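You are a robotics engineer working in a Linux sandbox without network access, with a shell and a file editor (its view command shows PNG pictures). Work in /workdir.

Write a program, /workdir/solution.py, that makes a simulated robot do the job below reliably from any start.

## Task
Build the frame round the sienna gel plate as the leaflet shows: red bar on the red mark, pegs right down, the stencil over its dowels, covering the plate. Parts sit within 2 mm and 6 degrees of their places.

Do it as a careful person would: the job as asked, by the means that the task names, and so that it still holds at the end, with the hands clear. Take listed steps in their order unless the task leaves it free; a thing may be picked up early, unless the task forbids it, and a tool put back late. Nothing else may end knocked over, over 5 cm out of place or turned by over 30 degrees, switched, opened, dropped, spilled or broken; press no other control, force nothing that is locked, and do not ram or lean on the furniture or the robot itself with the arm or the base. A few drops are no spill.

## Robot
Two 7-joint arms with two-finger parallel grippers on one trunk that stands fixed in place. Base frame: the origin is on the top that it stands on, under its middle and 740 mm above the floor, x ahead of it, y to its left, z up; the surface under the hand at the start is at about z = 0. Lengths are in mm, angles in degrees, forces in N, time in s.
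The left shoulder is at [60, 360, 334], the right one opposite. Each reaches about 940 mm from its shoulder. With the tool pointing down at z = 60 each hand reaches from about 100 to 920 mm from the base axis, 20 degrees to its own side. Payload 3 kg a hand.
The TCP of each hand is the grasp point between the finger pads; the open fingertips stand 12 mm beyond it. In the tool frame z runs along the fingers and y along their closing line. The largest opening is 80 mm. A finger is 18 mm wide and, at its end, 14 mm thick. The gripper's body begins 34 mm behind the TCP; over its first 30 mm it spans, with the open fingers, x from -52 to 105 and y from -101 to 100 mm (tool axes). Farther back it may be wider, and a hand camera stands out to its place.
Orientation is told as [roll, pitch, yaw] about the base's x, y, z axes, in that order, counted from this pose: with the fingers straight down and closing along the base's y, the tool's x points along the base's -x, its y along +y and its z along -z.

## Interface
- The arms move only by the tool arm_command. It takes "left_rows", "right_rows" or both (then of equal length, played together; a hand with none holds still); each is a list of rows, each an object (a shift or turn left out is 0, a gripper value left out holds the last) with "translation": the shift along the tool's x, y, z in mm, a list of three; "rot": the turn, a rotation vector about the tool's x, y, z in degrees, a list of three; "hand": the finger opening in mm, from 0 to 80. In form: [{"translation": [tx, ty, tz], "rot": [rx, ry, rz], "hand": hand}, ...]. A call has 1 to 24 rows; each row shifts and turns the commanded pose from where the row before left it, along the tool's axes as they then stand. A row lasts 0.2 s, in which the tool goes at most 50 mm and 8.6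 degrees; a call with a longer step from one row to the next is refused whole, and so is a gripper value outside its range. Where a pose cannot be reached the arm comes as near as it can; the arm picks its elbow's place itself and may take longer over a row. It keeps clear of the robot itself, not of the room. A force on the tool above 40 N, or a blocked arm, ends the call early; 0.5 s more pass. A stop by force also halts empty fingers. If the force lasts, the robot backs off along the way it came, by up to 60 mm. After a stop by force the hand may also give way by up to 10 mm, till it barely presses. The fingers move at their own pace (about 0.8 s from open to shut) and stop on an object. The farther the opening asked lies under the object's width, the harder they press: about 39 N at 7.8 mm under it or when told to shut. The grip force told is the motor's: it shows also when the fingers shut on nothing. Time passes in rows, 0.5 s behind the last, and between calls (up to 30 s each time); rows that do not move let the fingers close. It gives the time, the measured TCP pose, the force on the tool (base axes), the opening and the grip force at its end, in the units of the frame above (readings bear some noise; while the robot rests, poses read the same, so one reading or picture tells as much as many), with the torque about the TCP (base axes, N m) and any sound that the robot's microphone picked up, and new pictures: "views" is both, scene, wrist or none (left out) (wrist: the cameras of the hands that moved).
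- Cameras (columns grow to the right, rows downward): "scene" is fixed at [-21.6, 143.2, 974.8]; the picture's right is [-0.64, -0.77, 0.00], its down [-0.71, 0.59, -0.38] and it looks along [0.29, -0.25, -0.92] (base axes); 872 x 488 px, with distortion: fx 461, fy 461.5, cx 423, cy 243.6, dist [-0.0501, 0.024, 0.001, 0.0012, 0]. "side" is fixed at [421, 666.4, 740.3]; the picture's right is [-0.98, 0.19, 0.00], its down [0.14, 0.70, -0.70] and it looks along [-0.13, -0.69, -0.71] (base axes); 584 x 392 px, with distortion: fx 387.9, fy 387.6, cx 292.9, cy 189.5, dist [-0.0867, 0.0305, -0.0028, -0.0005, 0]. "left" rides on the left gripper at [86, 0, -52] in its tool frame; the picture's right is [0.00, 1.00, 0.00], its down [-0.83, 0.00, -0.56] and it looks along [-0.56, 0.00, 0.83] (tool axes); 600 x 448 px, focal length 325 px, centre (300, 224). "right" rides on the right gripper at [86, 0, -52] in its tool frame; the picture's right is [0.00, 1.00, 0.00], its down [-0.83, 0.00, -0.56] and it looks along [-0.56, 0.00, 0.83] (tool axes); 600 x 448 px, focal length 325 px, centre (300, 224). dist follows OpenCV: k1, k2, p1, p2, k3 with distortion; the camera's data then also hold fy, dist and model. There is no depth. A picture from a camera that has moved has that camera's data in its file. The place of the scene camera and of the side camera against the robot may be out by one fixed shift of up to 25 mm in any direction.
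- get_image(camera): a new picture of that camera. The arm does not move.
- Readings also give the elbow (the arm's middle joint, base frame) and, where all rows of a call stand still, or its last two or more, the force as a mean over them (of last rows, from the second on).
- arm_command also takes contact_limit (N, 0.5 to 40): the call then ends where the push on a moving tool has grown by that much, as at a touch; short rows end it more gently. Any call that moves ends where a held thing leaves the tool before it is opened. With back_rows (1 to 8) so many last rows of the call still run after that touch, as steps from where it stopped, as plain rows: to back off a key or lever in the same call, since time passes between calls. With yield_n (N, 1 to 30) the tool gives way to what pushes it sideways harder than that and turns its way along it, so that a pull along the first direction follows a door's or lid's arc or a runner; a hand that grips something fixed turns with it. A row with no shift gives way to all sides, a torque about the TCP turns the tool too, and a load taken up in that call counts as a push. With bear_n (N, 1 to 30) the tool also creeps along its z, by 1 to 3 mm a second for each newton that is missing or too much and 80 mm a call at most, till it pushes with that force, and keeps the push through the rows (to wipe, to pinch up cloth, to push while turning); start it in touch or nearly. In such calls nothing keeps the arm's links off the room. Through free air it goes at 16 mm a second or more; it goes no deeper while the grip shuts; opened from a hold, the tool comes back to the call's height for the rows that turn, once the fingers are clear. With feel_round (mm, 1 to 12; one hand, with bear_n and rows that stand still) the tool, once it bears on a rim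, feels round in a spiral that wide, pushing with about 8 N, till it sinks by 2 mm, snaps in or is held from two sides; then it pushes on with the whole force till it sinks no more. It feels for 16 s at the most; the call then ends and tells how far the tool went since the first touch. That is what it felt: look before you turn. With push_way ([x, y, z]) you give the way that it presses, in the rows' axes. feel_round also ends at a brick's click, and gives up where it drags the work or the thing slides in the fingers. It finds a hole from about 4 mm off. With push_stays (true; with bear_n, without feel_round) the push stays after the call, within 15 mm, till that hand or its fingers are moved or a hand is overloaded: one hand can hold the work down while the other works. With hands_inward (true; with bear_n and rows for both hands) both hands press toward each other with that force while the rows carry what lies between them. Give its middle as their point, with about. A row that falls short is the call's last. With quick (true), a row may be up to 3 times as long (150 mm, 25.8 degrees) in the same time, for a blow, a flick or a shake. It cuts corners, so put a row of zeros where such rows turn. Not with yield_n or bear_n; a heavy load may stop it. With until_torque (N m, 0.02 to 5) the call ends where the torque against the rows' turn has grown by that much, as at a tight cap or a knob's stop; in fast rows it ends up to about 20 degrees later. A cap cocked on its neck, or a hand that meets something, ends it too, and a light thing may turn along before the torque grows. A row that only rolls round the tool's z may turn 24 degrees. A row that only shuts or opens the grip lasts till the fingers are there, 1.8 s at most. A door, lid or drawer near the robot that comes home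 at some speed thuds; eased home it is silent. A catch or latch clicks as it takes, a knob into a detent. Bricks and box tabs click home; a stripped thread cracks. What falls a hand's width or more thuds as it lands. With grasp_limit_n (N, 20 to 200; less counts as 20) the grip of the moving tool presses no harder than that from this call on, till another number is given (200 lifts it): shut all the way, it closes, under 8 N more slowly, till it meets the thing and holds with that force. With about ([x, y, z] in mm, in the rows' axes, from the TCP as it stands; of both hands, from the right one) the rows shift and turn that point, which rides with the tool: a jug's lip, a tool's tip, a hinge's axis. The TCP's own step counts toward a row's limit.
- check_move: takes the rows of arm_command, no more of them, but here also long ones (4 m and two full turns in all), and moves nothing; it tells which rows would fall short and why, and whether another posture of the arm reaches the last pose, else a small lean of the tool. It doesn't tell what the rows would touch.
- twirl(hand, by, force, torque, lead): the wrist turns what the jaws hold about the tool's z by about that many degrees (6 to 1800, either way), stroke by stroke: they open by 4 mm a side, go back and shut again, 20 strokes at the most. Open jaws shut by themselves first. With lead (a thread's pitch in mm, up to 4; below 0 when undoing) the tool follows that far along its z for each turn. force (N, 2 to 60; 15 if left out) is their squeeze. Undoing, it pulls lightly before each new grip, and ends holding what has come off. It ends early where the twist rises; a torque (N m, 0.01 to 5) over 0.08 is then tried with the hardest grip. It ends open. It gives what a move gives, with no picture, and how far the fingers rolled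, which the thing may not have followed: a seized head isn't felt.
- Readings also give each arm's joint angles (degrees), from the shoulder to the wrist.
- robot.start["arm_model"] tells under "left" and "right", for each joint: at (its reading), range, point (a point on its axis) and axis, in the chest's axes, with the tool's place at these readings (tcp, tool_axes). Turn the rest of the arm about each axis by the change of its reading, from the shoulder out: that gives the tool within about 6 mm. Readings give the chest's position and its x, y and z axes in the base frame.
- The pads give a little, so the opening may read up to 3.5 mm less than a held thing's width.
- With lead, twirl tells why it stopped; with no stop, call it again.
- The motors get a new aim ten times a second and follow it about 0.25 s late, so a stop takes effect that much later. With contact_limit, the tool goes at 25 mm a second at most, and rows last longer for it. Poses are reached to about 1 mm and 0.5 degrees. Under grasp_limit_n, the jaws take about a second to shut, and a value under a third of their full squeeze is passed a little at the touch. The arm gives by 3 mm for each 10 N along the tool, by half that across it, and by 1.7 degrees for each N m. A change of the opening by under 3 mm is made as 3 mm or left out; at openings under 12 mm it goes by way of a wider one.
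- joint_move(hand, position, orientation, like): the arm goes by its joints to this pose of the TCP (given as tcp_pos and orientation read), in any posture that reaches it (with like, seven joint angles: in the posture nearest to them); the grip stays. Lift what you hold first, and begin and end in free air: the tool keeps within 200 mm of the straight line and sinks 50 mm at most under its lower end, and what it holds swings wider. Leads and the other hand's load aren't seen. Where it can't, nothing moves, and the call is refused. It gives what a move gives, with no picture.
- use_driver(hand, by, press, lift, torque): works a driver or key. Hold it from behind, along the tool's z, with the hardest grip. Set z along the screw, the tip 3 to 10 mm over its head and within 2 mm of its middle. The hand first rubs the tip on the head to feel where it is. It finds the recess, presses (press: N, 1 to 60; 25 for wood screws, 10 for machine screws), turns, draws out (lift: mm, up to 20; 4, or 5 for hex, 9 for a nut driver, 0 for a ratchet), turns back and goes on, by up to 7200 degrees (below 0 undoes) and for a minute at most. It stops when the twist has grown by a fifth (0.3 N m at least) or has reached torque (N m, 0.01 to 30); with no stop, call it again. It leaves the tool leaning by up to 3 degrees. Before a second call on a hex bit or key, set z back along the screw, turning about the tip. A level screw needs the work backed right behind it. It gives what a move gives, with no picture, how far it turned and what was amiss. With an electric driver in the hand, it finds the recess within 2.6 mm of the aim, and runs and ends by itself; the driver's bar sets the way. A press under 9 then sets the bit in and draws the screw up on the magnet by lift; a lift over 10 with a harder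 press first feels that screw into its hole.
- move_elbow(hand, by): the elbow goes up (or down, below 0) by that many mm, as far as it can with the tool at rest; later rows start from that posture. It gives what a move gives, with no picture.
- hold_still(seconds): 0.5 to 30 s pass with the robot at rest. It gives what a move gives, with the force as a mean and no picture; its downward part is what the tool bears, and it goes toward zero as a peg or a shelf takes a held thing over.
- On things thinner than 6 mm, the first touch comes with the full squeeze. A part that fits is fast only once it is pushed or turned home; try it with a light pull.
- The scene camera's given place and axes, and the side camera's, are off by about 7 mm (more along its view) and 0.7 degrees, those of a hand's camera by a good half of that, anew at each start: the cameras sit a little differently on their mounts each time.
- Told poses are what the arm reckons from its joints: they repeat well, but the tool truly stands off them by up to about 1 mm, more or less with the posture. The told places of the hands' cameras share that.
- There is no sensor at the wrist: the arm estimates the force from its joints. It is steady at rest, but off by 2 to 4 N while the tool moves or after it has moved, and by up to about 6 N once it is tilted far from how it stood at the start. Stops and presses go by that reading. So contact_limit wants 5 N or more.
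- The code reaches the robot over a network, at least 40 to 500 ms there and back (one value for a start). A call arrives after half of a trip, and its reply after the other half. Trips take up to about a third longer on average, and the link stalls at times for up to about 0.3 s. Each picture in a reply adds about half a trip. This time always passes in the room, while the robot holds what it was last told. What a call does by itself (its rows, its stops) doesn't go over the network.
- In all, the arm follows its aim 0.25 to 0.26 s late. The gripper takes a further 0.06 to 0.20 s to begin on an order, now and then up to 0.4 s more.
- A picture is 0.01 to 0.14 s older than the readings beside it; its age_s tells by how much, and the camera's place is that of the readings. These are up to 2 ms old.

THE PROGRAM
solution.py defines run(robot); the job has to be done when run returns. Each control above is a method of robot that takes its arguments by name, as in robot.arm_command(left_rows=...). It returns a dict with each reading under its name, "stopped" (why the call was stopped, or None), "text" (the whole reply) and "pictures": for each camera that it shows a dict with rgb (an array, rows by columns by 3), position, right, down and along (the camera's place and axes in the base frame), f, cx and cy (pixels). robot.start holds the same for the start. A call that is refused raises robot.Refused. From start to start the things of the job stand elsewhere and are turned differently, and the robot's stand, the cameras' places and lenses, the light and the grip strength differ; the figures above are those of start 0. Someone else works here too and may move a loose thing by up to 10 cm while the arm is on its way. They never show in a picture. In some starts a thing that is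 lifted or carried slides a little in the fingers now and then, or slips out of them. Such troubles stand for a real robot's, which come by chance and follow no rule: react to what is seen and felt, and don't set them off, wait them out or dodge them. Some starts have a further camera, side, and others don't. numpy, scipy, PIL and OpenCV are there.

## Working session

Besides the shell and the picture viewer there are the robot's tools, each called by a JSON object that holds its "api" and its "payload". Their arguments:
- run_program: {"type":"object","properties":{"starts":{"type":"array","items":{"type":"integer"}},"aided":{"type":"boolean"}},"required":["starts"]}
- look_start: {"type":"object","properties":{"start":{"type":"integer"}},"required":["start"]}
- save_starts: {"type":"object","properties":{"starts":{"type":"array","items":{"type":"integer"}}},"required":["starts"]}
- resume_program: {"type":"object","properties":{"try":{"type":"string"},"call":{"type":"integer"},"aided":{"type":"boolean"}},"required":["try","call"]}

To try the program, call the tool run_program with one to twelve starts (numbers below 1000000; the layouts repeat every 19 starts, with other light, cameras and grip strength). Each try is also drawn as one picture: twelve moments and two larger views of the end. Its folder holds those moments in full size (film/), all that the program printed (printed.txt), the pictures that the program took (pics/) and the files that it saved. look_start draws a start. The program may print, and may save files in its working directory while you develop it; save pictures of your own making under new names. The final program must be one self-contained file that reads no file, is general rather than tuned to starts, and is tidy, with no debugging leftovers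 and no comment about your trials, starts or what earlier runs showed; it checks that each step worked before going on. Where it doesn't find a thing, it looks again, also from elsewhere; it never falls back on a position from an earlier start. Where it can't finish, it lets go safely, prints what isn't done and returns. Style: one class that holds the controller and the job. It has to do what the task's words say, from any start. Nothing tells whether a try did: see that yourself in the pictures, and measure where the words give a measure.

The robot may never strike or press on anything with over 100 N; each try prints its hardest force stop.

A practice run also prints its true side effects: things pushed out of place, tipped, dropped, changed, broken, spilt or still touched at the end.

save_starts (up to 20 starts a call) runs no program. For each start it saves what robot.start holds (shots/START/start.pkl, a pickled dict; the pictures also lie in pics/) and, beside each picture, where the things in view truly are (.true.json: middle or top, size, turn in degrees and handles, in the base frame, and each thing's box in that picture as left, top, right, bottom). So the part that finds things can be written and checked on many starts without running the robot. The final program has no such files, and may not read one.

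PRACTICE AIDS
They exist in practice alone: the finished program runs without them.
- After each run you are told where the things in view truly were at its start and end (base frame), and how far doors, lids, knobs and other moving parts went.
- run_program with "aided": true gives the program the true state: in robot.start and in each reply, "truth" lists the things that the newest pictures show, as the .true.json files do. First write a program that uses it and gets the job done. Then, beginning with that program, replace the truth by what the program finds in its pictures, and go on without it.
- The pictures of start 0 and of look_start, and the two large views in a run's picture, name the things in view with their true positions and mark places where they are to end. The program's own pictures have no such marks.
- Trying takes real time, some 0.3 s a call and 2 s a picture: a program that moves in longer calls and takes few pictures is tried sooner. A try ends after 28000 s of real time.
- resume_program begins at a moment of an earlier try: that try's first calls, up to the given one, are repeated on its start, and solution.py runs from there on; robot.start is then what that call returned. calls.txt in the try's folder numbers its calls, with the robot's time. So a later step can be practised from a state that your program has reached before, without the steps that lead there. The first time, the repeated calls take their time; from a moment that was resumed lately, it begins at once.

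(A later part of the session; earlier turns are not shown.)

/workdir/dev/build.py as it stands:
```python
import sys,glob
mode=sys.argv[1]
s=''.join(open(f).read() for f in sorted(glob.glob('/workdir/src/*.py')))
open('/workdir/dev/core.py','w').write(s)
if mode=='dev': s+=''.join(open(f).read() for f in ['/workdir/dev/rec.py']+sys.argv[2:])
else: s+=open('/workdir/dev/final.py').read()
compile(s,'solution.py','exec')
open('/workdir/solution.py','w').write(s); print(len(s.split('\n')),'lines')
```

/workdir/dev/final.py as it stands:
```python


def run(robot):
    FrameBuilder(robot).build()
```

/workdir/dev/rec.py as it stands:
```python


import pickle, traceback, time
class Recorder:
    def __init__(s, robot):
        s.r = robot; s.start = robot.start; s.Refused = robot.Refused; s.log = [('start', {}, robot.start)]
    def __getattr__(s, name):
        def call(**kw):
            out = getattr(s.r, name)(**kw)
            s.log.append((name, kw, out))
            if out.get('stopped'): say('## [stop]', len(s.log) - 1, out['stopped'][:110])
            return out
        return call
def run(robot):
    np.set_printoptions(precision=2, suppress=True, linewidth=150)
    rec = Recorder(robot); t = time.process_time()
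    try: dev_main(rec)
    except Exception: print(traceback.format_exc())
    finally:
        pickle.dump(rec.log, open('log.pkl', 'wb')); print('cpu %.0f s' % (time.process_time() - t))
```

{"api": "run_program", "payload": {"starts": [144,145,146,147,148,149,150,151,152,153,154,155], "aided": false}}

```text
start 144: the program ran to its end; ended at 858 s after 469 calls; force stops 1, the hardest at 75 N; side effects: none; picture: runs/056_start144/film.png
truly, at the start (base frame, mm): dark side bar middle [385.0, 183.0, 22.0], turned -88.0 degrees; dark side bar middle [403.0, -167.0, 22.0], turned 97.0 degrees; pale front bar middle [385.0, -227.0, 20.0], turned 1.0 degrees; red back bar middle [385.0, -287.0, 20.0], turned -1.0 degrees; yellow peg middle [245.0, -167.0, 30.0], turned -90.0 degrees; yellow peg middle [245.0, -217.0, 30.0], turned -90.0 degrees; yellow peg middle [245.0, -267.0, 30.0], turned -90.0 degrees; yellow peg middle [245.0, -317.0, 30.0], turned -90.0 degrees; register dowel middle [214.0, 154.0, 30.0], turned -22.0 degrees; register dowel middle [234.0, 292.0, 30.0], turned -59.0 degrees; framed pebble stencil middle [403.0, 301.0, 19.0], turned 99.0 degrees; frame leaflet middle [620.0, 8.0, 133.0], turned -90.0 degrees; frame project board middle [355.0, 8.0, 16.0], turned -90.0 degrees; gel plate base middle [320.0, 8.0, 26.0], turned -90.0 degrees; spotted cloth middle [332.0, 521.0, 15.0], its own corners [[468.0, 591.0, 1.0], [253.0, 601.0, 1.0], [205.0, 443.0, 1.0], [448.0, 453.0, 2.0]], 38% lying open
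truly, at the end (base frame, mm): dark side bar middle [320.0, 98.0, 31.0], turned -90.0 degrees; dark side bar middle [320.0, -83.0, 31.0], turned 90.0 degrees; pale front bar middle [256.0, 8.0, 32.0], turned 90.0 degrees; red back bar middle [384.0, 7.0, 32.0], turned 90.0 degrees; yellow peg middle [384.0, 97.0, 34.0], turned -91.0 degrees; yellow peg middle [256.0, -82.0, 34.0], turned -90.0 degrees; yellow peg middle [256.0, 98.0, 34.0], turned -76.0 degrees; yellow peg middle [384.0, -83.0, 34.0], turned 157.0 degrees; register dowel middle [383.0, -33.0, 42.0], turned -20.0 degrees; register dowel middle [384.0, 47.0, 43.0], turned -58.0 degrees; framed pebble stencil middle [337.0, 8.0, 47.0], turned -91.0 degrees; teal t-shirt middle [329.0, -496.0, 32.0], its own corners (two of the hem, then the upper outer ends) [[241.0, -504.0, 2.0], [314.0, -491.0, 1.0], [374.0, -594.0, 1.0], [270.0, -420.0, 1.0]], the middle of its top edge [416.0, -519.0, 2.0], 21% lying open; spotted cloth middle [332.0, 521.0, 15.0], its own corners [[468.0, 591.0, 1.0], [253.0, 601.0, 1.0], [205.0, 443.0, 1.0], [448.0, 453.0, 2.0]], 38% lying open
Fitting a side bar: stopped in row 5 (left hand): the force on the tool changed by as much as was asked; the commanded pose now lies on the row's line, as far along as the tool got
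Fitting a side bar: the side bar is not where it was seen
Fitting a peg: stopped in row 6 (left hand): the held thing left the tool; the commanded pose is now the measured one
The frame is built.

start 145: the program ran to its end; ended at 700 s after 396 calls; force stops 0; side effects: none; picture: runs/056_start145/film.png
truly, at the start (base frame, mm): dark side bar middle [385.0, 183.0, 22.0], turned -88.0 degrees; dark side bar middle [385.0, -167.0, 22.0], turned -92.0 degrees; pale front bar middle [385.0, -227.0, 20.0], turned 1.0 degrees; red back bar middle [385.0, -287.0, 20.0], turned -1.0 degrees; yellow peg middle [245.0, -167.0, 30.0], turned -90.0 degrees; yellow peg middle [245.0, -217.0, 30.0], turned -90.0 degrees; yellow peg middle [245.0, -267.0, 30.0], turned -90.0 degrees; yellow peg middle [245.0, -317.0, 30.0], turned -90.0 degrees; register dowel middle [284.0, 222.0, 30.0], turned -55.0 degrees; register dowel middle [240.0, 297.0, 30.0], turned -136.0 degrees; framed pebble stencil middle [424.0, 362.0, 22.0], turned 1.0 degrees; frame leaflet middle [620.0, 8.0, 133.0], turned -90.0 degrees; frame project board middle [355.0, 8.0, 16.0], turned -90.0 degrees; gel plate base middle [320.0, 8.0, 26.0], turned -90.0 degrees; teal t-shirt middle [329.0, -496.0, 32.0], its own corners (two of the hem, then the upper outer ends) [[241.0, -504.0, 2.0], [314.0, -491.0, 1.0], [374.0, -594.0, 1.0], [270.0, -420.0, 1.0]], the middle of its top edge [416.0, -519.0, 2.0], 21% lying open
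truly, at the end (base frame, mm): dark side bar middle [320.0, 98.0, 31.0], turned -90.0 degrees; dark side bar middle [320.0, -82.0, 31.0], turned -90.0 degrees; pale front bar middle [256.0, 8.0, 32.0], turned 90.0 degrees; red back bar middle [384.0, 7.0, 32.0], turned 90.0 degrees; yellow peg middle [384.0, 98.0, 34.0], turned -95.0 degrees; yellow peg middle [256.0, -82.0, 34.0], turned -90.0 degrees; yellow peg middle [256.0, 98.0, 34.0], turned -91.0 degrees; yellow peg middle [384.0, -82.0, 34.0], turned -90.0 degrees; register dowel middle [384.0, -33.0, 42.0], turned -59.0 degrees; register dowel middle [384.0, 47.0, 42.0], turned -137.0 degrees; framed pebble stencil middle [338.0, 8.0, 47.0], turned -90.0 degrees; teal t-shirt middle [329.0, -496.0, 32.0], its own corners (two of the hem, then the upper outer ends) [[241.0, -504.0, 2.0], [314.0, -491.0, 1.0], [374.0, -594.0, 1.0], [270.0, -420.0, 1.0]], the middle of its top edge [416.0, -519.0, 2.0], 21% lying open; spotted cloth middle [332.0, 521.0, 15.0], its own corners [[468.0, 591.0, 1.0], [253.0, 601.0, 1.0], [205.0, 443.0, 1.0], [448.0, 448.0, 2.0]], 38% lying open
Fitting a red bar: stopped in row 3 (left hand): the force on the tool changed by as much as was asked; the commanded pose now lies on the row's line, as far along as the tool got
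Fitting a red bar: the red bar is not where it was seen
The frame is built.

start 146: the program ran to its end; ended at 720 s after 384 calls; force stops 0; side effects: none; picture: runs/056_start146/film.png
truly, at the start (base frame, mm): dark side bar middle [385.0, 183.0, 22.0], turned -88.0 degrees; dark side bar middle [385.0, -167.0, 22.0], turned -92.0 degrees; pale front bar middle [385.0, -227.0, 20.0], turned 1.0 degrees; red back bar middle [385.0, -287.0, 20.0], turned -1.0 degrees; yellow peg middle [245.0, -167.0, 30.0], turned -90.0 degrees; yellow peg middle [245.0, -217.0, 30.0], turned -90.0 degrees; yellow peg middle [245.0, -267.0, 30.0], turned -90.0 degrees; yellow peg middle [245.0, -317.0, 30.0], turned -90.0 degrees; register dowel middle [148.0, 141.0, 18.0], turned -40.0 degrees; register dowel middle [198.0, 258.0, 18.0], turned -13.0 degrees; framed pebble stencil middle [415.0, 303.0, 19.0], turned -140.0 degrees; frame leaflet middle [620.0, 8.0, 133.0], turned -90.0 degrees
truly, at the end (base frame, mm): dark side bar middle [320.0, 97.0, 31.0], turned -90.0 degrees; dark side bar middle [320.0, -83.0, 31.0], turned -90.0 degrees; pale front bar middle [256.0, 7.0, 32.0], turned 90.0 degrees; red back bar middle [384.0, 8.0, 32.0], turned 90.0 degrees; yellow peg middle [384.0, 97.0, 34.0], turned -91.0 degrees; yellow peg middle [256.0, -83.0, 34.0], turned -90.0 degrees; yellow peg middle [256.0, 97.0, 34.0], turned -90.0 degrees; yellow peg middle [384.0, -82.0, 34.0], turned -90.0 degrees; register dowel middle [384.0, -32.0, 42.0], turned -40.0 degrees; register dowel middle [384.0, 47.0, 42.0], turned -13.0 degrees; framed pebble stencil middle [337.0, 7.0, 47.0], turned -90.0 degrees; teal t-shirt middle [329.0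, -496.0, 32.0], its own corners (two of the hem, then the upper outer ends) [[242.0, -503.0, 2.0], [314.0, -491.0, 1.0], [374.0, -594.0, 1.0], [270.0, -420.0, 1.0]], the middle of its top edge [416.0, -519.0, 2.0], 21% lying open; spotted cloth middle [332.0, 521.0, 15.0], its own corners [[468.0, 591.0, 1.0], [253.0, 601.0, 1.0], [205.0, 443.0, 1.0], [448.0, 453.0, 2.0]], 38% lying open
Fitting a side bar: the side bar is not where it was seen
The frame is built.

start 147: the program ran to its end; ended at 832 s after 398 calls; force stops 0; side effects: none; picture: runs/056_start147/film.png
truly, at the start (base frame, mm): dark side bar middle [420.0, 118.0, 22.0], turned -96.0 degrees; dark side bar middle [385.0, -267.0, 22.0], turned -92.0 degrees; pale front bar middle [385.0, -327.0, 20.0], turned 1.0 degrees; red back bar middle [414.0, -418.0, 20.0], turned 161.0 degrees; yellow peg middle [245.0, -267.0, 30.0], turned -90.0 degrees; yellow peg middle [245.0, -317.0, 30.0], turned -90.0 degrees; yellow peg middle [245.0, -367.0, 30.0], turned -90.0 degrees; yellow peg middle [245.0, -417.0, 30.0], turned -90.0 degrees; register dowel middle [245.0, 98.0, 30.0], turned -90.0 degrees; register dowel middle [279.0, 202.0, 30.0], turned -7.0 degrees; framed pebble stencil middle [486.0, 219.0, 19.0], turned 94.0 degrees; frame leaflet middle [620.0, -92.0, 133.0], turned -90.0 degrees; frame project board middle [355.0, -92.0, 16.0], turned -90.0 degrees; gel plate base middle [320.0, -92.0, 26.0], turned -90.0 degrees; teal t-shirt middle [329.0, -596.0, 32.0], its own corners (two of the hem, then the upper outer ends) [[242.0, -603.0, 2.0], [314.0, -591.0, 1.0], [374.0, -694.0, 1.0], [270.0, -520.0, 1.0]], the middle of its top edge [416.0, -619.0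, 2.0], 21% lying open
truly, at the end (base frame, mm): dark side bar middle [320.0, -3.0, 31.0], turned -90.0 degrees; dark side bar middle [320.0, -183.0, 31.0], turned -90.0 degrees; pale front bar middle [256.0, -93.0, 32.0], turned 90.0 degrees; red back bar middle [384.0, -93.0, 32.0], turned -90.0 degrees; yellow peg middle [384.0, -3.0, 34.0], turned -90.0 degrees; yellow peg middle [256.0, -183.0, 34.0], turned -90.0 degrees; yellow peg middle [256.0, -3.0, 34.0], turned -105.0 degrees; yellow peg middle [384.0, -183.0, 34.0], turned -90.0 degrees; register dowel middle [384.0, -133.0, 42.0], turned -89.0 degrees; register dowel middle [384.0, -53.0, 42.0], turned -7.0 degrees; framed pebble stencil middle [336.0, -94.0, 47.0], turned -90.0 degrees; teal t-shirt middle [329.0, -596.0, 32.0], its own corners (two of the hem, then the upper outer ends) [[242.0, -603.0, 2.0], [314.0, -591.0, 1.0], [374.0, -694.0, 1.0], [270.0, -520.0, 1.0]], the middle of its top edge [416.0, -619.0, 2.0], 21% lying open; spotted cloth middle [332.0, 421.0, 15.0], its own corners [[468.0, 491.0, 1.0], [253.0, 501.0, 1.0], [205.0, 343.0, 1.0], [448.0, 353.0, 2.0]], 38% lying open
The frame is built.

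start 148: the program ran to its end; ended at 724 s after 384 calls; force stops 0; side effects: none; picture: runs/056_start148/film.png
truly, at the start (base frame, mm): dark side bar middle [385.0, 83.0, 22.0], turned -88.0 degrees; dark side bar middle [385.0, -267.0, 22.0], turned -92.0 degrees; pale front bar middle [385.0, -327.0, 20.0], turned 1.0 degrees; red back bar middle [385.0, -387.0, 20.0], turned -1.0 degrees; yellow peg middle [245.0, -267.0, 30.0], turned -90.0 degrees; yellow peg middle [245.0, -317.0, 30.0], turned -90.0 degrees; yellow peg middle [245.0, -367.0, 30.0], turned -90.0 degrees; yellow peg middle [258.0, -455.0, 30.0], turned 46.0 degrees; register dowel middle [177.0, 57.0, 18.0], turned 35.0 degrees; register dowel middle [170.0, 205.0, 18.0], turned 47.0 degrees; framed pebble stencil middle [404.0, 191.0, 19.0], turned -85.0 degrees; frame leaflet middle [620.0, -92.0, 133.0], turned -90.0 degrees; teal t-shirt middle [329.0, -596.0, 32.0], its own corners (two of the hem, then the upper outer ends) [[242.0, -603.0, 2.0], [314.0, -591.0, 1.0], [374.0, -694.0, 1.0], [270.0, -520.0, 1.0]], the middle of its top edge [416.0, -619.0, 2.0], 21% lying open; frame project board middle [355.0, -92.0, 16.0], turned -90.0 degrees; gel plate base middle [320.0, -92.0, 26.0], turned -90.0 degrees
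truly, at the end (base frame, mm): dark side bar middle [319.0, -3.0, 31.0], turned -90.0 degrees; dark side bar middle [319.0, -182.0, 31.0], turned -90.0 degrees; pale front bar middle [255.0, -93.0, 32.0], turned 90.0 degrees; red back bar middle [383.0, -93.0, 32.0], turned 90.0 degrees; yellow peg middle [383.0, -3.0, 34.0], turned -90.0 degrees; yellow peg middle [255.0, -183.0, 34.0], turned -90.0 degrees; yellow peg middle [255.0, -2.0, 34.0], turned -105.0 degrees; yellow peg middle [383.0, -183.0, 34.0], turned 45.0 degrees; register dowel middle [383.0, -133.0, 42.0], turned 36.0 degrees; register dowel middle [383.0, -53.0, 42.0], turned 47.0 degrees; framed pebble stencil middle [336.0, -93.0, 47.0], turned -90.0 degrees; teal t-shirt middle [329.0, -596.0, 32.0], its own corners (two of the hem, then the upper outer ends) [[242.0, -603.0, 2.0], [314.0, -591.0, 1.0], [374.0, -694.0, 1.0], [270.0, -520.0, 1.0]], the middle of its top edge [416.0, -619.0, 2.0], 21% lying open; spotted cloth middle [332.0, 421.0, 15.0], its own corners [[468.0, 491.0, 1.0], [253.0, 501.0, 1.0], [205.0, 343.0, 1.0], [448.0, 353.0, 2.0]], 38% lying open
The frame is built.

start 149: the program ran to its end; ended at 821 s after 472 calls; force stops 0; side effects: none; picture: runs/056_start149/film.png
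truly, at the start (base frame, mm): dark side bar middle [385.0, 33.0, 22.0], turned -88.0 degrees; dark side bar middle [385.0, -317.0, 22.0], turned -92.0 degrees; pale front bar middle [385.0, -377.0, 20.0], turned 1.0 degrees; red back bar middle [385.0, -437.0, 20.0], turned -1.0 degrees; yellow peg middle [245.0, -317.0, 30.0], turned -90.0 degrees; yellow peg middle [245.0, -367.0, 30.0], turned -90.0 degrees; yellow peg middle [245.0, -417.0, 30.0], turned -90.0 degrees; yellow peg middle [245.0, -467.0, 30.0], turned -90.0 degrees; register dowel middle [154.0, 22.0, 18.0], turned 72.0 degrees; register dowel middle [279.0, 143.0, 30.0], turned 37.0 degrees; framed pebble stencil middle [438.0, 151.0, 19.0], turned 8.0 degrees; frame leaflet middle [620.0, -142.0, 133.0], turned -90.0 degrees; teal t-shirt middle [329.0, -646.0, 32.0], its own corners (two of the hem, then the upper outer ends) [[242.0, -653.0, 2.0], [314.0, -641.0, 1.0], [374.0, -744.0, 1.0], [270.0, -570.0, 1.0]], the middle of its top edge [416.0, -669.0, 2.0], 21% lying open; frame project board middle [355.0, -142.0, 16.0], turned -90.0 degrees; gel plate base middle [320.0, -142.0, 26.0], turned -90.0 degrees
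truly, at the end (base frame, mm): dark side bar middle [320.0, -53.0, 31.0], turned -90.0 degrees; dark side bar middle [320.0, -233.0, 31.0], turned -90.0 degrees; pale front bar middle [255.0, -143.0, 32.0], turned 90.0 degrees; red back bar middle [383.0, -143.0, 32.0], turned 90.0 degrees; yellow peg middle [384.0, -52.0, 34.0], turned -91.0 degrees; yellow peg middle [255.0, -233.0, 34.0], turned -90.0 degrees; yellow peg middle [255.0, -53.0, 34.0], turned -90.0 degrees; yellow peg middle [384.0, -232.0, 34.0], turned -21.0 degrees; register dowel middle [383.0, -183.0, 42.0], turned 60.0 degrees; register dowel middle [383.0, -103.0, 42.0], turned 37.0 degrees; framed pebble stencil middle [336.0, -143.0, 47.0], turned -90.0 degrees; teal t-shirt middle [329.0, -646.0, 32.0], its own corners (two of the hem, then the upper outer ends) [[242.0, -653.0, 2.0], [314.0, -641.0, 1.0], [374.0, -744.0, 1.0], [270.0, -570.0, 1.0]], the middle of its top edge [416.0, -669.0, 2.0], 21% lying open; spotted cloth middle [332.0, 371.0, 15.0], its own corners [[468.0, 441.0, 1.0], [253.0, 451.0, 1.0], [205.0, 293.0, 1.0], [448.0, 303.0, 2.0]], 38% lying open
Fitting a peg: the left arm did not get where it was sent
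Fitting a peg: the peg does not stay put in the fingers
Fitting a peg: the peg is not where it was seen
The frame is built.

start 150: the program ran to its end; ended at 708 s after 385 calls; force stops 0; side effects: none; picture: runs/056_start150/film.png
truly, at the start (base frame, mm): dark side bar middle [385.0, 83.0, 22.0], turned -88.0 degrees; dark side bar middle [385.0, -267.0, 22.0], turned -92.0 degrees; pale front bar middle [385.0, -327.0, 20.0], turned 1.0 degrees; red back bar middle [421.0, -392.0, 20.0], turned -12.0 degrees; yellow peg middle [245.0, -267.0, 30.0], turned -90.0 degrees; yellow peg middle [245.0, -317.0, 30.0], turned -90.0 degrees; yellow peg middle [245.0, -367.0, 30.0], turned -90.0 degrees; yellow peg middle [245.0, -417.0, 30.0], turned -90.0 degrees; register dowel middle [150.0, 58.0, 18.0], turned 111.0 degrees; register dowel middle [187.0, 163.0, 18.0], turned 167.0 degrees; framed pebble stencil middle [426.0, 232.0, 19.0], turned 65.0 degrees; frame leaflet middle [620.0, -92.0, 133.0], turned -90.0 degrees; gel plate base middle [320.0, -92.0, 26.0], turned -90.0 degrees; frame project board middle [355.0, -92.0, 16.0], turned -90.0 degrees; teal t-shirt middle [329.0, -596.0, 32.0], its own corners (two of the hem, then the upper outer ends) [[241.0, -604.0, 2.0], [314.0, -591.0, 1.0], [374.0, -694.0, 1.0], [270.0, -520.0, 1.0]], the middle of its top edge [416.0, -619.0, 2.0], 21% lying open
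truly, at the end (base frame, mm): dark side bar middle [320.0, -3.0, 31.0], turned -90.0 degrees; dark side bar middle [320.0, -183.0, 31.0], turned -90.0 degrees; pale front bar middle [256.0, -93.0, 32.0], turned 90.0 degrees; red back bar middle [383.0, -93.0, 32.0], turned 90.0 degrees; yellow peg middle [383.0, -3.0, 34.0], turned -91.0 degrees; yellow peg middle [256.0, -183.0, 34.0], turned -90.0 degrees; yellow peg middle [256.0, -3.0, 34.0], turned -105.0 degrees; yellow peg middle [383.0, -183.0, 34.0], turned -90.0 degrees; register dowel middle [383.0, -133.0, 42.0], turned 111.0 degrees; register dowel middle [383.0, -53.0, 42.0], turned 167.0 degrees; framed pebble stencil middle [336.0, -94.0, 47.0], turned -90.0 degrees; teal t-shirt middle [329.0, -596.0, 32.0], its own corners (two of the hem, then the upper outer ends) [[241.0, -604.0, 2.0], [314.0, -591.0, 1.0], [374.0, -694.0, 1.0], [270.0, -520.0, 1.0]], the middle of its top edge [416.0, -619.0, 2.0], 21% lying open; spotted cloth middle [332.0, 421.0, 15.0], its own corners [[468.0, 491.0, 1.0], [253.0, 501.0, 1.0], [205.0, 343.0, 1.0], [448.0, 353.0, 2.0]], 38% lying open
The frame is built.

start 151: the program ran to its end; ended at 761 s after 423 calls; force stops 0; side effects: none; picture: runs/056_start151/film.png
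truly, at the start (base frame, mm): dark side bar middle [385.0, 183.0, 22.0], turned -88.0 degrees; dark side bar middle [385.0, -167.0, 22.0], turned -92.0 degrees; pale front bar middle [385.0, -227.0, 20.0], turned 1.0 degrees; red back bar middle [431.0, -327.0, 20.0], turned 7.0 degrees; yellow peg middle [245.0, -167.0, 30.0], turned -90.0 degrees; yellow peg middle [245.0, -217.0, 30.0], turned -90.0 degrees; yellow peg middle [245.0, -267.0, 30.0], turned -90.0 degrees; yellow peg middle [245.0, -317.0, 30.0], turned -90.0 degrees; register dowel middle [254.0, 163.0, 30.0], turned 104.0 degrees; register dowel middle [186.0, 268.0, 6.0], turned -89.0 degrees; framed pebble stencil middle [393.0, 297.0, 19.0], turned -89.0 degrees; frame leaflet middle [620.0, 8.0, 133.0], turned -90.0 degrees; teal t-shirt middle [329.0, -496.0, 32.0], its own corners (two of the hem, then the upper outer ends) [[241.0, -504.0, 2.0], [314.0, -491.0, 1.0], [374.0, -594.0, 1.0], [270.0, -420.0, 1.0]], the middle of its top edge [416.0, -519.0, 2.0], 21% lying open; frame project board middle [355.0, 8.0, 16.0], turned -90.0 degrees; gel plate base middle [320.0, 8.0, 26.0], turned -90.0 degrees
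truly, at the end (base frame, mm): dark side bar middle [320.0, 97.0, 31.0], turned -90.0 degrees; dark side bar middle [320.0, -82.0, 31.0], turned -90.0 degrees; pale front bar middle [256.0, 8.0, 32.0], turned 90.0 degrees; red back bar middle [384.0, 8.0, 32.0], turned 90.0 degrees; yellow peg middle [384.0, 97.0, 34.0], turned -91.0 degrees; yellow peg middle [256.0, -82.0, 34.0], turned -90.0 degrees; yellow peg middle [256.0, 98.0, 34.0], turned -91.0 degrees; yellow peg middle [384.0, -83.0, 34.0], turned -90.0 degrees; register dowel middle [384.0, -32.0, 43.0], turned 103.0 degrees; register dowel middle [384.0, 47.0, 42.0], turned 168.0 degrees; framed pebble stencil middle [337.0, 8.0, 47.0], turned -90.0 degrees; teal t-shirt middle [329.0, -496.0, 32.0], its own corners (two of the hem, then the upper outer ends) [[241.0, -504.0, 2.0], [314.0, -491.0, 1.0], [374.0, -594.0, 1.0], [270.0, -420.0, 1.0]], the middle of its top edge [416.0, -519.0, 2.0], 21% lying open; spotted cloth middle [332.0, 521.0, 15.0], its own corners [[468.0, 591.0, 1.0], [253.0, 601.0, 1.0], [205.0, 443.0, 1.0], [448.0, 453.0, 2.0]], 38% lying open
The frame is built.

start 152: the program ran to its end; ended at 683 s after 372 calls; force stops 0; side effects: none; picture: runs/056_start152/film.png
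truly, at the start (base frame, mm): dark side bar middle [385.0, 183.0, 22.0], turned -88.0 degrees; dark side bar middle [385.0, -167.0, 22.0], turned -92.0 degrees; pale front bar middle [385.0, -227.0, 20.0], turned 1.0 degrees; red back bar middle [385.0, -287.0, 20.0], turned -1.0 degrees; yellow peg middle [245.0, -167.0, 30.0], turned -90.0 degrees; yellow peg middle [245.0, -217.0, 30.0], turned -90.0 degrees; yellow peg middle [245.0, -267.0, 30.0], turned -90.0 degrees; yellow peg middle [245.0, -317.0, 30.0], turned -90.0 degrees; register dowel middle [232.0, 155.0, 30.0], turned 81.0 degrees; register dowel middle [245.0, 258.0, 30.0], turned -90.0 degrees; framed pebble stencil middle [351.0, 309.0, 19.0], turned -145.0 degrees; frame leaflet middle [620.0, 8.0, 133.0], turned -90.0 degrees; frame project board middle [355.0, 8.0, 16.0], turned -90.0 degrees; gel plate base middle [320.0, 8.0, 26.0], turned -90.0 degrees; spotted cloth middle [332.0, 521.0, 15.0], its own corners [[468.0, 591.0, 1.0], [253.0, 601.0, 1.0], [205.0, 443.0, 1.0], [448.0, 453.0, 2.0]], 38% lying open
truly, at the end (base frame, mm): dark side bar middle [320.0, 98.0, 31.0], turned -90.0 degrees; dark side bar middle [320.0, -82.0, 31.0], turned -90.0 degrees; pale front bar middle [256.0, 8.0, 32.0], turned 90.0 degrees; red back bar middle [384.0, 7.0, 32.0], turned 90.0 degrees; yellow peg middle [384.0, 98.0, 34.0], turned -90.0 degrees; yellow peg middle [256.0, -82.0, 34.0], turned -90.0 degrees; yellow peg middle [256.0, 98.0, 34.0], turned -75.0 degrees; yellow peg middle [384.0, -82.0, 34.0], turned -90.0 degrees; register dowel middle [384.0, -32.0, 42.0], turned 80.0 degrees; register dowel middle [384.0, 48.0, 42.0], turned -90.0 degrees; framed pebble stencil middle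 [337.0, 8.0, 47.0], turned -90.0 degrees; teal t-shirt middle [329.0, -496.0, 32.0], its own corners (two of the hem, then the upper outer ends) [[241.0, -504.0, 2.0], [314.0, -491.0, 1.0], [374.0, -594.0, 1.0], [270.0, -420.0, 1.0]], the middle of its top edge [416.0, -519.0, 2.0], 21% lying open; spotted cloth middle [332.0, 521.0, 15.0], its own corners [[468.0, 591.0, 1.0], [253.0, 601.0, 1.0], [205.0, 443.0, 1.0], [448.0, 453.0, 2.0]], 38% lying open
The frame is built.

start 153: the program ran to its end; ended at 670 s after 385 calls; force stops 0; side effects: none; picture: runs/056_start153/film.png
truly, at the start (base frame, mm): dark side bar middle [385.0, 83.0, 22.0], turned -88.0 degrees; dark side bar middle [385.0, -267.0, 22.0], turned -92.0 degrees; pale front bar middle [385.0, -327.0, 20.0], turned 1.0 degrees; red back bar middle [385.0, -387.0, 20.0], turned -1.0 degrees; yellow peg middle [245.0, -267.0, 30.0], turned -90.0 degrees; yellow peg middle [245.0, -317.0, 30.0], turned -90.0 degrees; yellow peg middle [245.0, -367.0, 30.0], turned -90.0 degrees; yellow peg middle [245.0, -417.0, 30.0], turned -90.0 degrees; register dowel middle [168.0, 52.0, 18.0], turned 78.0 degrees; register dowel middle [150.0, 188.0, 18.0], turned 4.0 degrees; framed pebble stencil middle [344.0, 220.0, 19.0], turned -35.0 degrees; frame leaflet middle [620.0, -92.0, 133.0], turned -90.0 degrees; teal t-shirt middle [329.0, -596.0, 32.0], its own corners (two of the hem, then the upper outer ends) [[241.0, -604.0, 2.0], [314.0, -591.0, 1.0], [374.0, -694.0, 1.0], [270.0, -520.0, 1.0]], the middle of its top edge [416.0, -619.0, 2.0], 21% lying open; frame project board middle [355.0, -92.0, 16.0], turned -90.0 degrees; gel plate base middle [320.0, -92.0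, 26.0], turned -90.0 degrees
truly, at the end (base frame, mm): dark side bar middle [320.0, -3.0, 31.0], turned -90.0 degrees; dark side bar middle [320.0, -183.0, 31.0], turned -90.0 degrees; pale front bar middle [256.0, -93.0, 32.0], turned 90.0 degrees; red back bar middle [383.0, -93.0, 32.0], turned 90.0 degrees; yellow peg middle [384.0, -3.0, 34.0], turned -90.0 degrees; yellow peg middle [255.0, -183.0, 34.0], turned -90.0 degrees; yellow peg middle [256.0, -3.0, 34.0], turned -105.0 degrees; yellow peg middle [384.0, -183.0, 34.0], turned -90.0 degrees; register dowel middle [383.0, -133.0, 42.0], turned 91.0 degrees; register dowel middle [384.0, -54.0, 42.0], turned 1.0 degrees; framed pebble stencil middle [336.0, -93.0, 47.0], turned -90.0 degrees; teal t-shirt middle [329.0, -596.0, 32.0], its own corners (two of the hem, then the upper outer ends) [[241.0, -604.0, 2.0], [314.0, -591.0, 1.0], [374.0, -694.0, 1.0], [270.0, -520.0, 1.0]], the middle of its top edge [416.0, -619.0, 2.0], 21% lying open; spotted cloth middle [332.0, 421.0, 15.0], its own corners [[468.0, 491.0, 1.0], [253.0, 501.0, 1.0], [205.0, 343.0, 1.0], [448.0, 353.0, 2.0]], 38% lying open
The frame is built.

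start 154: the program ran to its end; ended at 686 s after 390 calls; force stops 0; side effects: none; picture: runs/056_start154/film.png
truly, at the start (base frame, mm): dark side bar middle [385.0, 183.0, 22.0], turned -88.0 degrees; dark side bar middle [358.0, -173.0, 22.0], turned 85.0 degrees; pale front bar middle [385.0, -227.0, 20.0], turned 1.0 degrees; red back bar middle [383.0, -320.0, 20.0], turned -22.0 degrees; yellow peg middle [245.0, -167.0, 30.0], turned -90.0 degrees; yellow peg middle [245.0, -217.0, 30.0], turned -90.0 degrees; yellow peg middle [245.0, -267.0, 30.0], turned -90.0 degrees; yellow peg middle [245.0, -317.0, 30.0], turned -90.0 degrees; register dowel middle [245.0, 198.0, 30.0], turned -90.0 degrees; register dowel middle [288.0, 304.0, 30.0], turned 9.0 degrees; framed pebble stencil middle [410.0, 288.0, 19.0], turned 77.0 degrees; frame leaflet middle [619.0, -3.0, 133.0], turned -91.0 degrees; frame project board middle [355.0, 8.0, 16.0], turned -90.0 degrees; gel plate base middle [320.0, 8.0, 26.0], turned -90.0 degrees
truly, at the end (base frame, mm): dark side bar middle [320.0, 98.0, 31.0], turned -90.0 degrees; dark side bar middle [320.0, -81.0, 31.0], turned 90.0 degrees; pale front bar middle [256.0, 8.0, 32.0], turned 90.0 degrees; red back bar middle [384.0, 8.0, 32.0], turned -90.0 degrees; yellow peg middle [384.0, 98.0, 34.0], turned -90.0 degrees; yellow peg middle [256.0, -81.0, 34.0], turned -90.0 degrees; yellow peg middle [256.0, 98.0, 34.0], turned -90.0 degrees; yellow peg middle [384.0, -82.0, 34.0], turned -90.0 degrees; register dowel middle [384.0, -32.0, 42.0], turned -89.0 degrees; register dowel middle [384.0, 48.0, 42.0], turned 9.0 degrees; framed pebble stencil middle [336.0, 8.0, 47.0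], turned -90.0 degrees; teal t-shirt middle [329.0, -496.0, 32.0], its own corners (two of the hem, then the upper outer ends) [[242.0, -503.0, 2.0], [314.0, -491.0, 1.0], [374.0, -594.0, 1.0], [270.0, -420.0, 1.0]], the middle of its top edge [416.0, -519.0, 2.0], 21% lying open; spotted cloth middle [332.0, 521.0, 15.0], its own corners [[468.0, 591.0, 1.0], [253.0, 601.0, 1.0], [205.0, 443.0, 1.0], [448.0, 453.0, 2.0]], 38% lying open
The frame is built.

start 155: the program ran to its end; ended at 942 s after 427 calls; force stops 0; side effects: none; picture: runs/056_start155/film.png
truly, at the start (base frame, mm): dark side bar middle [385.0, 183.0, 22.0], turned -88.0 degrees; dark side bar middle [385.0, -167.0, 22.0], turned -92.0 degrees; pale front bar middle [385.0, -227.0, 20.0], turned 1.0 degrees; red back bar middle [385.0, -287.0, 20.0], turned -1.0 degrees; yellow peg middle [245.0, -167.0, 30.0], turned -90.0 degrees; yellow peg middle [245.0, -217.0, 30.0], turned -90.0 degrees; yellow peg middle [245.0, -267.0, 30.0], turned -90.0 degrees; yellow peg middle [245.0, -317.0, 30.0], turned -90.0 degrees; register dowel middle [206.0, 153.0, 30.0], turned 176.0 degrees; register dowel middle [219.0, 264.0, 30.0], turned -11.0 degrees; framed pebble stencil middle [422.0, 298.0, 19.0], turned -49.0 degrees; frame leaflet middle [620.0, 8.0, 133.0], turned -90.0 degrees; teal t-shirt middle [329.0, -496.0, 32.0], its own corners (two of the hem, then the upper outer ends) [[242.0, -503.0, 2.0], [314.0, -491.0, 1.0], [374.0, -594.0, 1.0], [270.0, -420.0, 1.0]], the middle of its top edge [416.0, -519.0, 2.0], 21% lying open; frame project board middle [355.0, 8.0, 16.0], turned -90.0 degrees; gel plate base middle [320.0, 8.0, 26.0], turned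 -90.0 degrees
truly, at the end (base frame, mm): dark side bar middle [320.0, 97.0, 31.0], turned -90.0 degrees; dark side bar middle [320.0, -83.0, 31.0], turned -90.0 degrees; pale front bar middle [256.0, 8.0, 32.0], turned 90.0 degrees; red back bar middle [384.0, 7.0, 32.0], turned 90.0 degrees; yellow peg middle [384.0, 97.0, 34.0], turned -139.0 degrees; yellow peg middle [256.0, -82.0, 34.0], turned -90.0 degrees; yellow peg middle [256.0, 98.0, 34.0], turned -75.0 degrees; yellow peg middle [384.0, -83.0, 34.0], turned -90.0 degrees; register dowel middle [384.0, -33.0, 42.0], turned 177.0 degrees; register dowel middle [384.0, 47.0, 42.0], turned -9.0 degrees; framed pebble stencil middle [337.0, 7.0, 47.0], turned -90.0 degrees; teal t-shirt middle [329.0, -496.0, 32.0], its own corners (two of the hem, then the upper outer ends) [[242.0, -503.0, 2.0], [314.0, -491.0, 1.0], [374.0, -594.0, 1.0], [270.0, -420.0, 1.0]], the middle of its top edge [416.0, -519.0, 2.0], 21% lying open; spotted cloth middle [332.0, 521.0, 15.0], its own corners [[468.0, 591.0, 1.0], [253.0, 601.0, 1.0], [205.0, 443.0, 1.0], [448.0, 453.0, 2.0]], 38% lying open
Fitting a peg: the peg does not go in
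Fitting a dowel: the dowel rests otherwise than it seemed
The frame is built.
```

```bash
cd /workdir; python dev/build.py dev dev/trace.py
```

```text
1566 lines
```

{"api": "run_program", "payload": {"starts": [144,139,149,155], "aided": true}}

```text
start 144: the program ran to its end; ended at 772 s after 424 calls; force stops 0; side effects: none; picture: runs/057_start144/film.png
truly, at the start (base frame, mm): dark side bar middle [385.0, 183.0, 22.0], turned -88.0 degrees; dark side bar middle [403.0, -167.0, 22.0], turned 97.0 degrees; pale front bar middle [385.0, -227.0, 20.0], turned 1.0 degrees; red back bar middle [385.0, -287.0, 20.0], turned -1.0 degrees; yellow peg middle [245.0, -167.0, 30.0], turned -90.0 degrees; yellow peg middle [245.0, -217.0, 30.0], turned -90.0 degrees; yellow peg middle [245.0, -267.0, 30.0], turned -90.0 degrees; yellow peg middle [245.0, -317.0, 30.0], turned -90.0 degrees; register dowel middle [214.0, 154.0, 30.0], turned -22.0 degrees; register dowel middle [234.0, 292.0, 30.0], turned -59.0 degrees; framed pebble stencil middle [403.0, 301.0, 19.0], turned 99.0 degrees; frame leaflet middle [620.0, 8.0, 133.0], turned -90.0 degrees; frame project board middle [355.0, 8.0, 16.0], turned -90.0 degrees; gel plate base middle [320.0, 8.0, 26.0], turned -90.0 degrees; spotted cloth middle [332.0, 521.0, 15.0], its own corners [[468.0, 591.0, 1.0], [253.0, 601.0, 1.0], [205.0, 443.0, 1.0], [448.0, 453.0, 2.0]], 38% lying open
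truly, at the end (base frame, mm): dark side bar middle [320.0, 98.0, 31.0], turned -90.0 degrees; dark side bar middle [319.0, -82.0, 31.0], turned 90.0 degrees; pale front bar middle [256.0, 7.0, 32.0], turned 90.0 degrees; red back bar middle [383.0, 8.0, 32.0], turned -90.0 degrees; yellow peg middle [383.0, 98.0, 34.0], turned -90.0 degrees; yellow peg middle [255.0, -83.0, 34.0], turned -90.0 degrees; yellow peg middle [256.0, 97.0, 34.0], turned -76.0 degrees; yellow peg middle [383.0, -82.0, 34.0], turned -90.0 degrees; register dowel middle [383.0, -32.0, 42.0], turned -22.0 degrees; register dowel middle [383.0, 48.0, 42.0], turned -57.0 degrees; framed pebble stencil middle [336.0, 8.0, 47.0], turned -90.0 degrees; teal t-shirt middle [329.0, -496.0, 32.0], its own corners (two of the hem, then the upper outer ends) [[241.0, -504.0, 2.0], [314.0, -491.0, 1.0], [374.0, -594.0, 1.0], [270.0, -420.0, 1.0]], the middle of its top edge [416.0, -519.0, 2.0], 21% lying open; spotted cloth middle [332.0, 521.0, 15.0], its own corners [[468.0, 591.0, 1.0], [253.0, 601.0, 1.0], [205.0, 443.0, 1.0], [448.0, 453.0, 2.0]], 38% lying open
Fitting a red bar: stopped in row 4 (left hand): the held thing left the tool; the commanded pose is
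The frame is built.
cpu 45 s

start 139: the program ran to its end; ended at 709 s after 386 calls; force stops 0; side effects: none; picture: runs/057_start139/film.png
truly, at the start (base frame, mm): dark side bar middle [383.0, 203.0, 22.0], turned 91.0 degrees; dark side bar middle [385.0, -167.0, 22.0], turned -92.0 degrees; pale front bar middle [385.0, -227.0, 20.0], turned 1.0 degrees; red back bar middle [385.0, -287.0, 20.0], turned -1.0 degrees; yellow peg middle [245.0, -167.0, 30.0], turned -90.0 degrees; yellow peg middle [245.0, -217.0, 30.0], turned -90.0 degrees; yellow peg middle [245.0, -267.0, 30.0], turned -90.0 degrees; yellow peg middle [245.0, -317.0, 30.0], turned -90.0 degrees; register dowel middle [263.0, 212.0, 30.0], turned 85.0 degrees; register dowel middle [245.0, 258.0, 30.0], turned -90.0 degrees; framed pebble stencil middle [397.0, 323.0, 19.0], turned 148.0 degrees; frame leaflet middle [620.0, 8.0, 133.0], turned -90.0 degrees
truly, at the end (base frame, mm): dark side bar middle [321.0, 98.0, 31.0], turned 90.0 degrees; dark side bar middle [321.0, -82.0, 31.0], turned -90.0 degrees; pale front bar middle [257.0, 8.0, 32.0], turned 90.0 degrees; red back bar middle [385.0, 8.0, 32.0], turned 90.0 degrees; yellow peg middle [385.0, 98.0, 34.0], turned -91.0 degrees; yellow peg middle [257.0, -82.0, 34.0], turned -90.0 degrees; yellow peg middle [257.0, 98.0, 34.0], turned -90.0 degrees; yellow peg middle [385.0, -82.0, 34.0], turned -89.0 degrees; register dowel middle [385.0, -32.0, 42.0], turned 89.0 degrees; register dowel middle [385.0, 48.0, 42.0], turned -89.0 degrees; framed pebble stencil middle [338.0, 9.0, 47.0], turned -90.0 degrees; teal t-shirt middle [329.0, -496.0, 32.0], its own corners (two of the hem, then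 the upper outer ends) [[241.0, -504.0, 2.0], [314.0, -491.0, 1.0], [374.0, -594.0, 1.0], [270.0, -420.0, 1.0]], the middle of its top edge [416.0, -519.0, 2.0], 21% lying open; spotted cloth middle [332.0, 521.0, 15.0], its own corners [[468.0, 591.0, 1.0], [253.0, 601.0, 1.0], [205.0, 443.0, 1.0], [448.0, 453.0, 2.0]], 38% lying open
Fitting a pale bar: the pale bar is not where it was seen
The frame is built.
cpu 65 s

start 149: the program ran to its end; ended at 1059 s after 572 calls; force stops 0; side effects: none; picture: runs/057_start149/film.png
truly, at the start (base frame, mm): dark side bar middle [385.0, 33.0, 22.0], turned -88.0 degrees; dark side bar middle [385.0, -317.0, 22.0], turned -92.0 degrees; pale front bar middle [385.0, -377.0, 20.0], turned 1.0 degrees; red back bar middle [385.0, -437.0, 20.0], turned -1.0 degrees; yellow peg middle [245.0, -317.0, 30.0], turned -90.0 degrees; yellow peg middle [245.0, -367.0, 30.0], turned -90.0 degrees; yellow peg middle [245.0, -417.0, 30.0], turned -90.0 degrees; yellow peg middle [245.0, -467.0, 30.0], turned -90.0 degrees; register dowel middle [154.0, 22.0, 18.0], turned 72.0 degrees; register dowel middle [279.0, 143.0, 30.0], turned 37.0 degrees; framed pebble stencil middle [438.0, 151.0, 19.0], turned 8.0 degrees; frame leaflet middle [620.0, -142.0, 133.0], turned -90.0 degrees; teal t-shirt middle [329.0, -646.0, 32.0], its own corners (two of the hem, then the upper outer ends) [[242.0, -653.0, 2.0], [314.0, -641.0, 1.0], [374.0, -744.0, 1.0], [270.0, -570.0, 1.0]], the middle of its top edge [416.0, -669.0, 2.0], 21% lying open; frame project board middle [355.0, -142.0, 16.0], turned -90.0 degrees; gel plate base middle [320.0, -142.0, 26.0], turned -90.0 degrees
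truly, at the end (base frame, mm): dark side bar middle [319.0, -53.0, 31.0], turned -90.0 degrees; dark side bar middle [319.0, -233.0, 31.0], turned -90.0 degrees; pale front bar middle [256.0, -143.0, 32.0], turned 90.0 degrees; red back bar middle [383.0, -142.0, 32.0], turned 90.0 degrees; yellow peg middle [383.0, -53.0, 34.0], turned -90.0 degrees; yellow peg middle [255.0, -233.0, 34.0], turned -90.0 degrees; yellow peg middle [255.0, -53.0, 34.0], turned -90.0 degrees; yellow peg middle [383.0, -232.0, 34.0], turned 6.0 degrees; register dowel middle [383.0, -182.0, 42.0], turned 59.0 degrees; register dowel middle [383.0, -103.0, 42.0], turned 38.0 degrees; framed pebble stencil middle [336.0, -142.0, 47.0], turned -90.0 degrees; teal t-shirt middle [329.0, -646.0, 32.0], its own corners (two of the hem, then the upper outer ends) [[242.0, -653.0, 2.0], [314.0, -641.0, 1.0], [374.0, -744.0, 1.0], [270.0, -570.0, 1.0]], the middle of its top edge [416.0, -669.0, 2.0], 21% lying open; spotted cloth middle [332.0, 371.0, 15.0], its own corners [[468.0, 441.0, 1.0], [253.0, 451.0, 1.0], [205.0, 293.0, 1.0], [448.0, 303.0, 2.0]], 38% lying open
Fitting a side bar: the side bar does not sit right down
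Fitting a side bar: the side bar is not where it was seen
Fitting a peg: the left arm did not get where it was sent
Fitting a peg: the peg does not stay put in the fingers
Fitting a peg: the peg is not where it was seen
Fitting a peg: the peg is not where it was seen
The frame is built.
cpu 83 s

start 155: the program ran to its end; ended at 877 s after 399 calls; force stops 0; side effects: none; picture: runs/057_start155/film.png
truly, at the start (base frame, mm): dark side bar middle [385.0, 183.0, 22.0], turned -88.0 degrees; dark side bar middle [385.0, -167.0, 22.0], turned -92.0 degrees; pale front bar middle [385.0, -227.0, 20.0], turned 1.0 degrees; red back bar middle [385.0, -287.0, 20.0], turned -1.0 degrees; yellow peg middle [245.0, -167.0, 30.0], turned -90.0 degrees; yellow peg middle [245.0, -217.0, 30.0], turned -90.0 degrees; yellow peg middle [245.0, -267.0, 30.0], turned -90.0 degrees; yellow peg middle [245.0, -317.0, 30.0], turned -90.0 degrees; register dowel middle [206.0, 153.0, 30.0], turned 176.0 degrees; register dowel middle [219.0, 264.0, 30.0], turned -11.0 degrees; framed pebble stencil middle [422.0, 298.0, 19.0], turned -49.0 degrees; frame leaflet middle [620.0, 8.0, 133.0], turned -90.0 degrees; teal t-shirt middle [329.0, -496.0, 32.0], its own corners (two of the hem, then the upper outer ends) [[242.0, -503.0, 2.0], [314.0, -491.0, 1.0], [374.0, -594.0, 1.0], [270.0, -420.0, 1.0]], the middle of its top edge [416.0, -519.0, 2.0], 21% lying open; frame project board middle [355.0, 8.0, 16.0], turned -90.0 degrees; gel plate base middle [320.0, 8.0, 26.0], turned -90.0 degrees
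truly, at the end (base frame, mm): dark side bar middle [321.0, 98.0, 31.0], turned -90.0 degrees; dark side bar middle [320.0, -82.0, 31.0], turned -90.0 degrees; pale front bar middle [257.0, 8.0, 32.0], turned 90.0 degrees; red back bar middle [384.0, 8.0, 32.0], turned 90.0 degrees; yellow peg middle [384.0, 98.0, 34.0], turned -90.0 degrees; yellow peg middle [256.0, -82.0, 34.0], turned -89.0 degrees; yellow peg middle [257.0, 98.0, 34.0], turned -76.0 degrees; yellow peg middle [384.0, -82.0, 34.0], turned -90.0 degrees; register dowel middle [384.0, -32.0, 43.0], turned 179.0 degrees; register dowel middle [384.0, 48.0, 42.0], turned -10.0 degrees; framed pebble stencil middle [338.0, 8.0, 47.0], turned -90.0 degrees; teal t-shirt middle [329.0, -496.0, 32.0], its own corners (two of the hem, then the upper outer ends) [[242.0, -503.0, 2.0], [314.0, -491.0, 1.0], [374.0, -594.0, 1.0], [270.0, -420.0, 1.0]], the middle of its top edge [416.0, -519.0, 2.0], 21% lying open; spotted cloth middle [332.0, 521.0, 15.0], its own corners [[468.0, 591.0, 1.0], [253.0, 601.0, 1.0], [205.0, 443.0, 1.0], [448.0, 453.0, 2.0]], 38% lying open
Fitting a side bar: stopped in row 4 (right hand): the force on the tool changed by as much as was a
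Fitting a side bar: the side bar is not where it was seen
Fitting a dowel: the dowel rests otherwise than it seemed
The frame is built.
cpu 51 s
```

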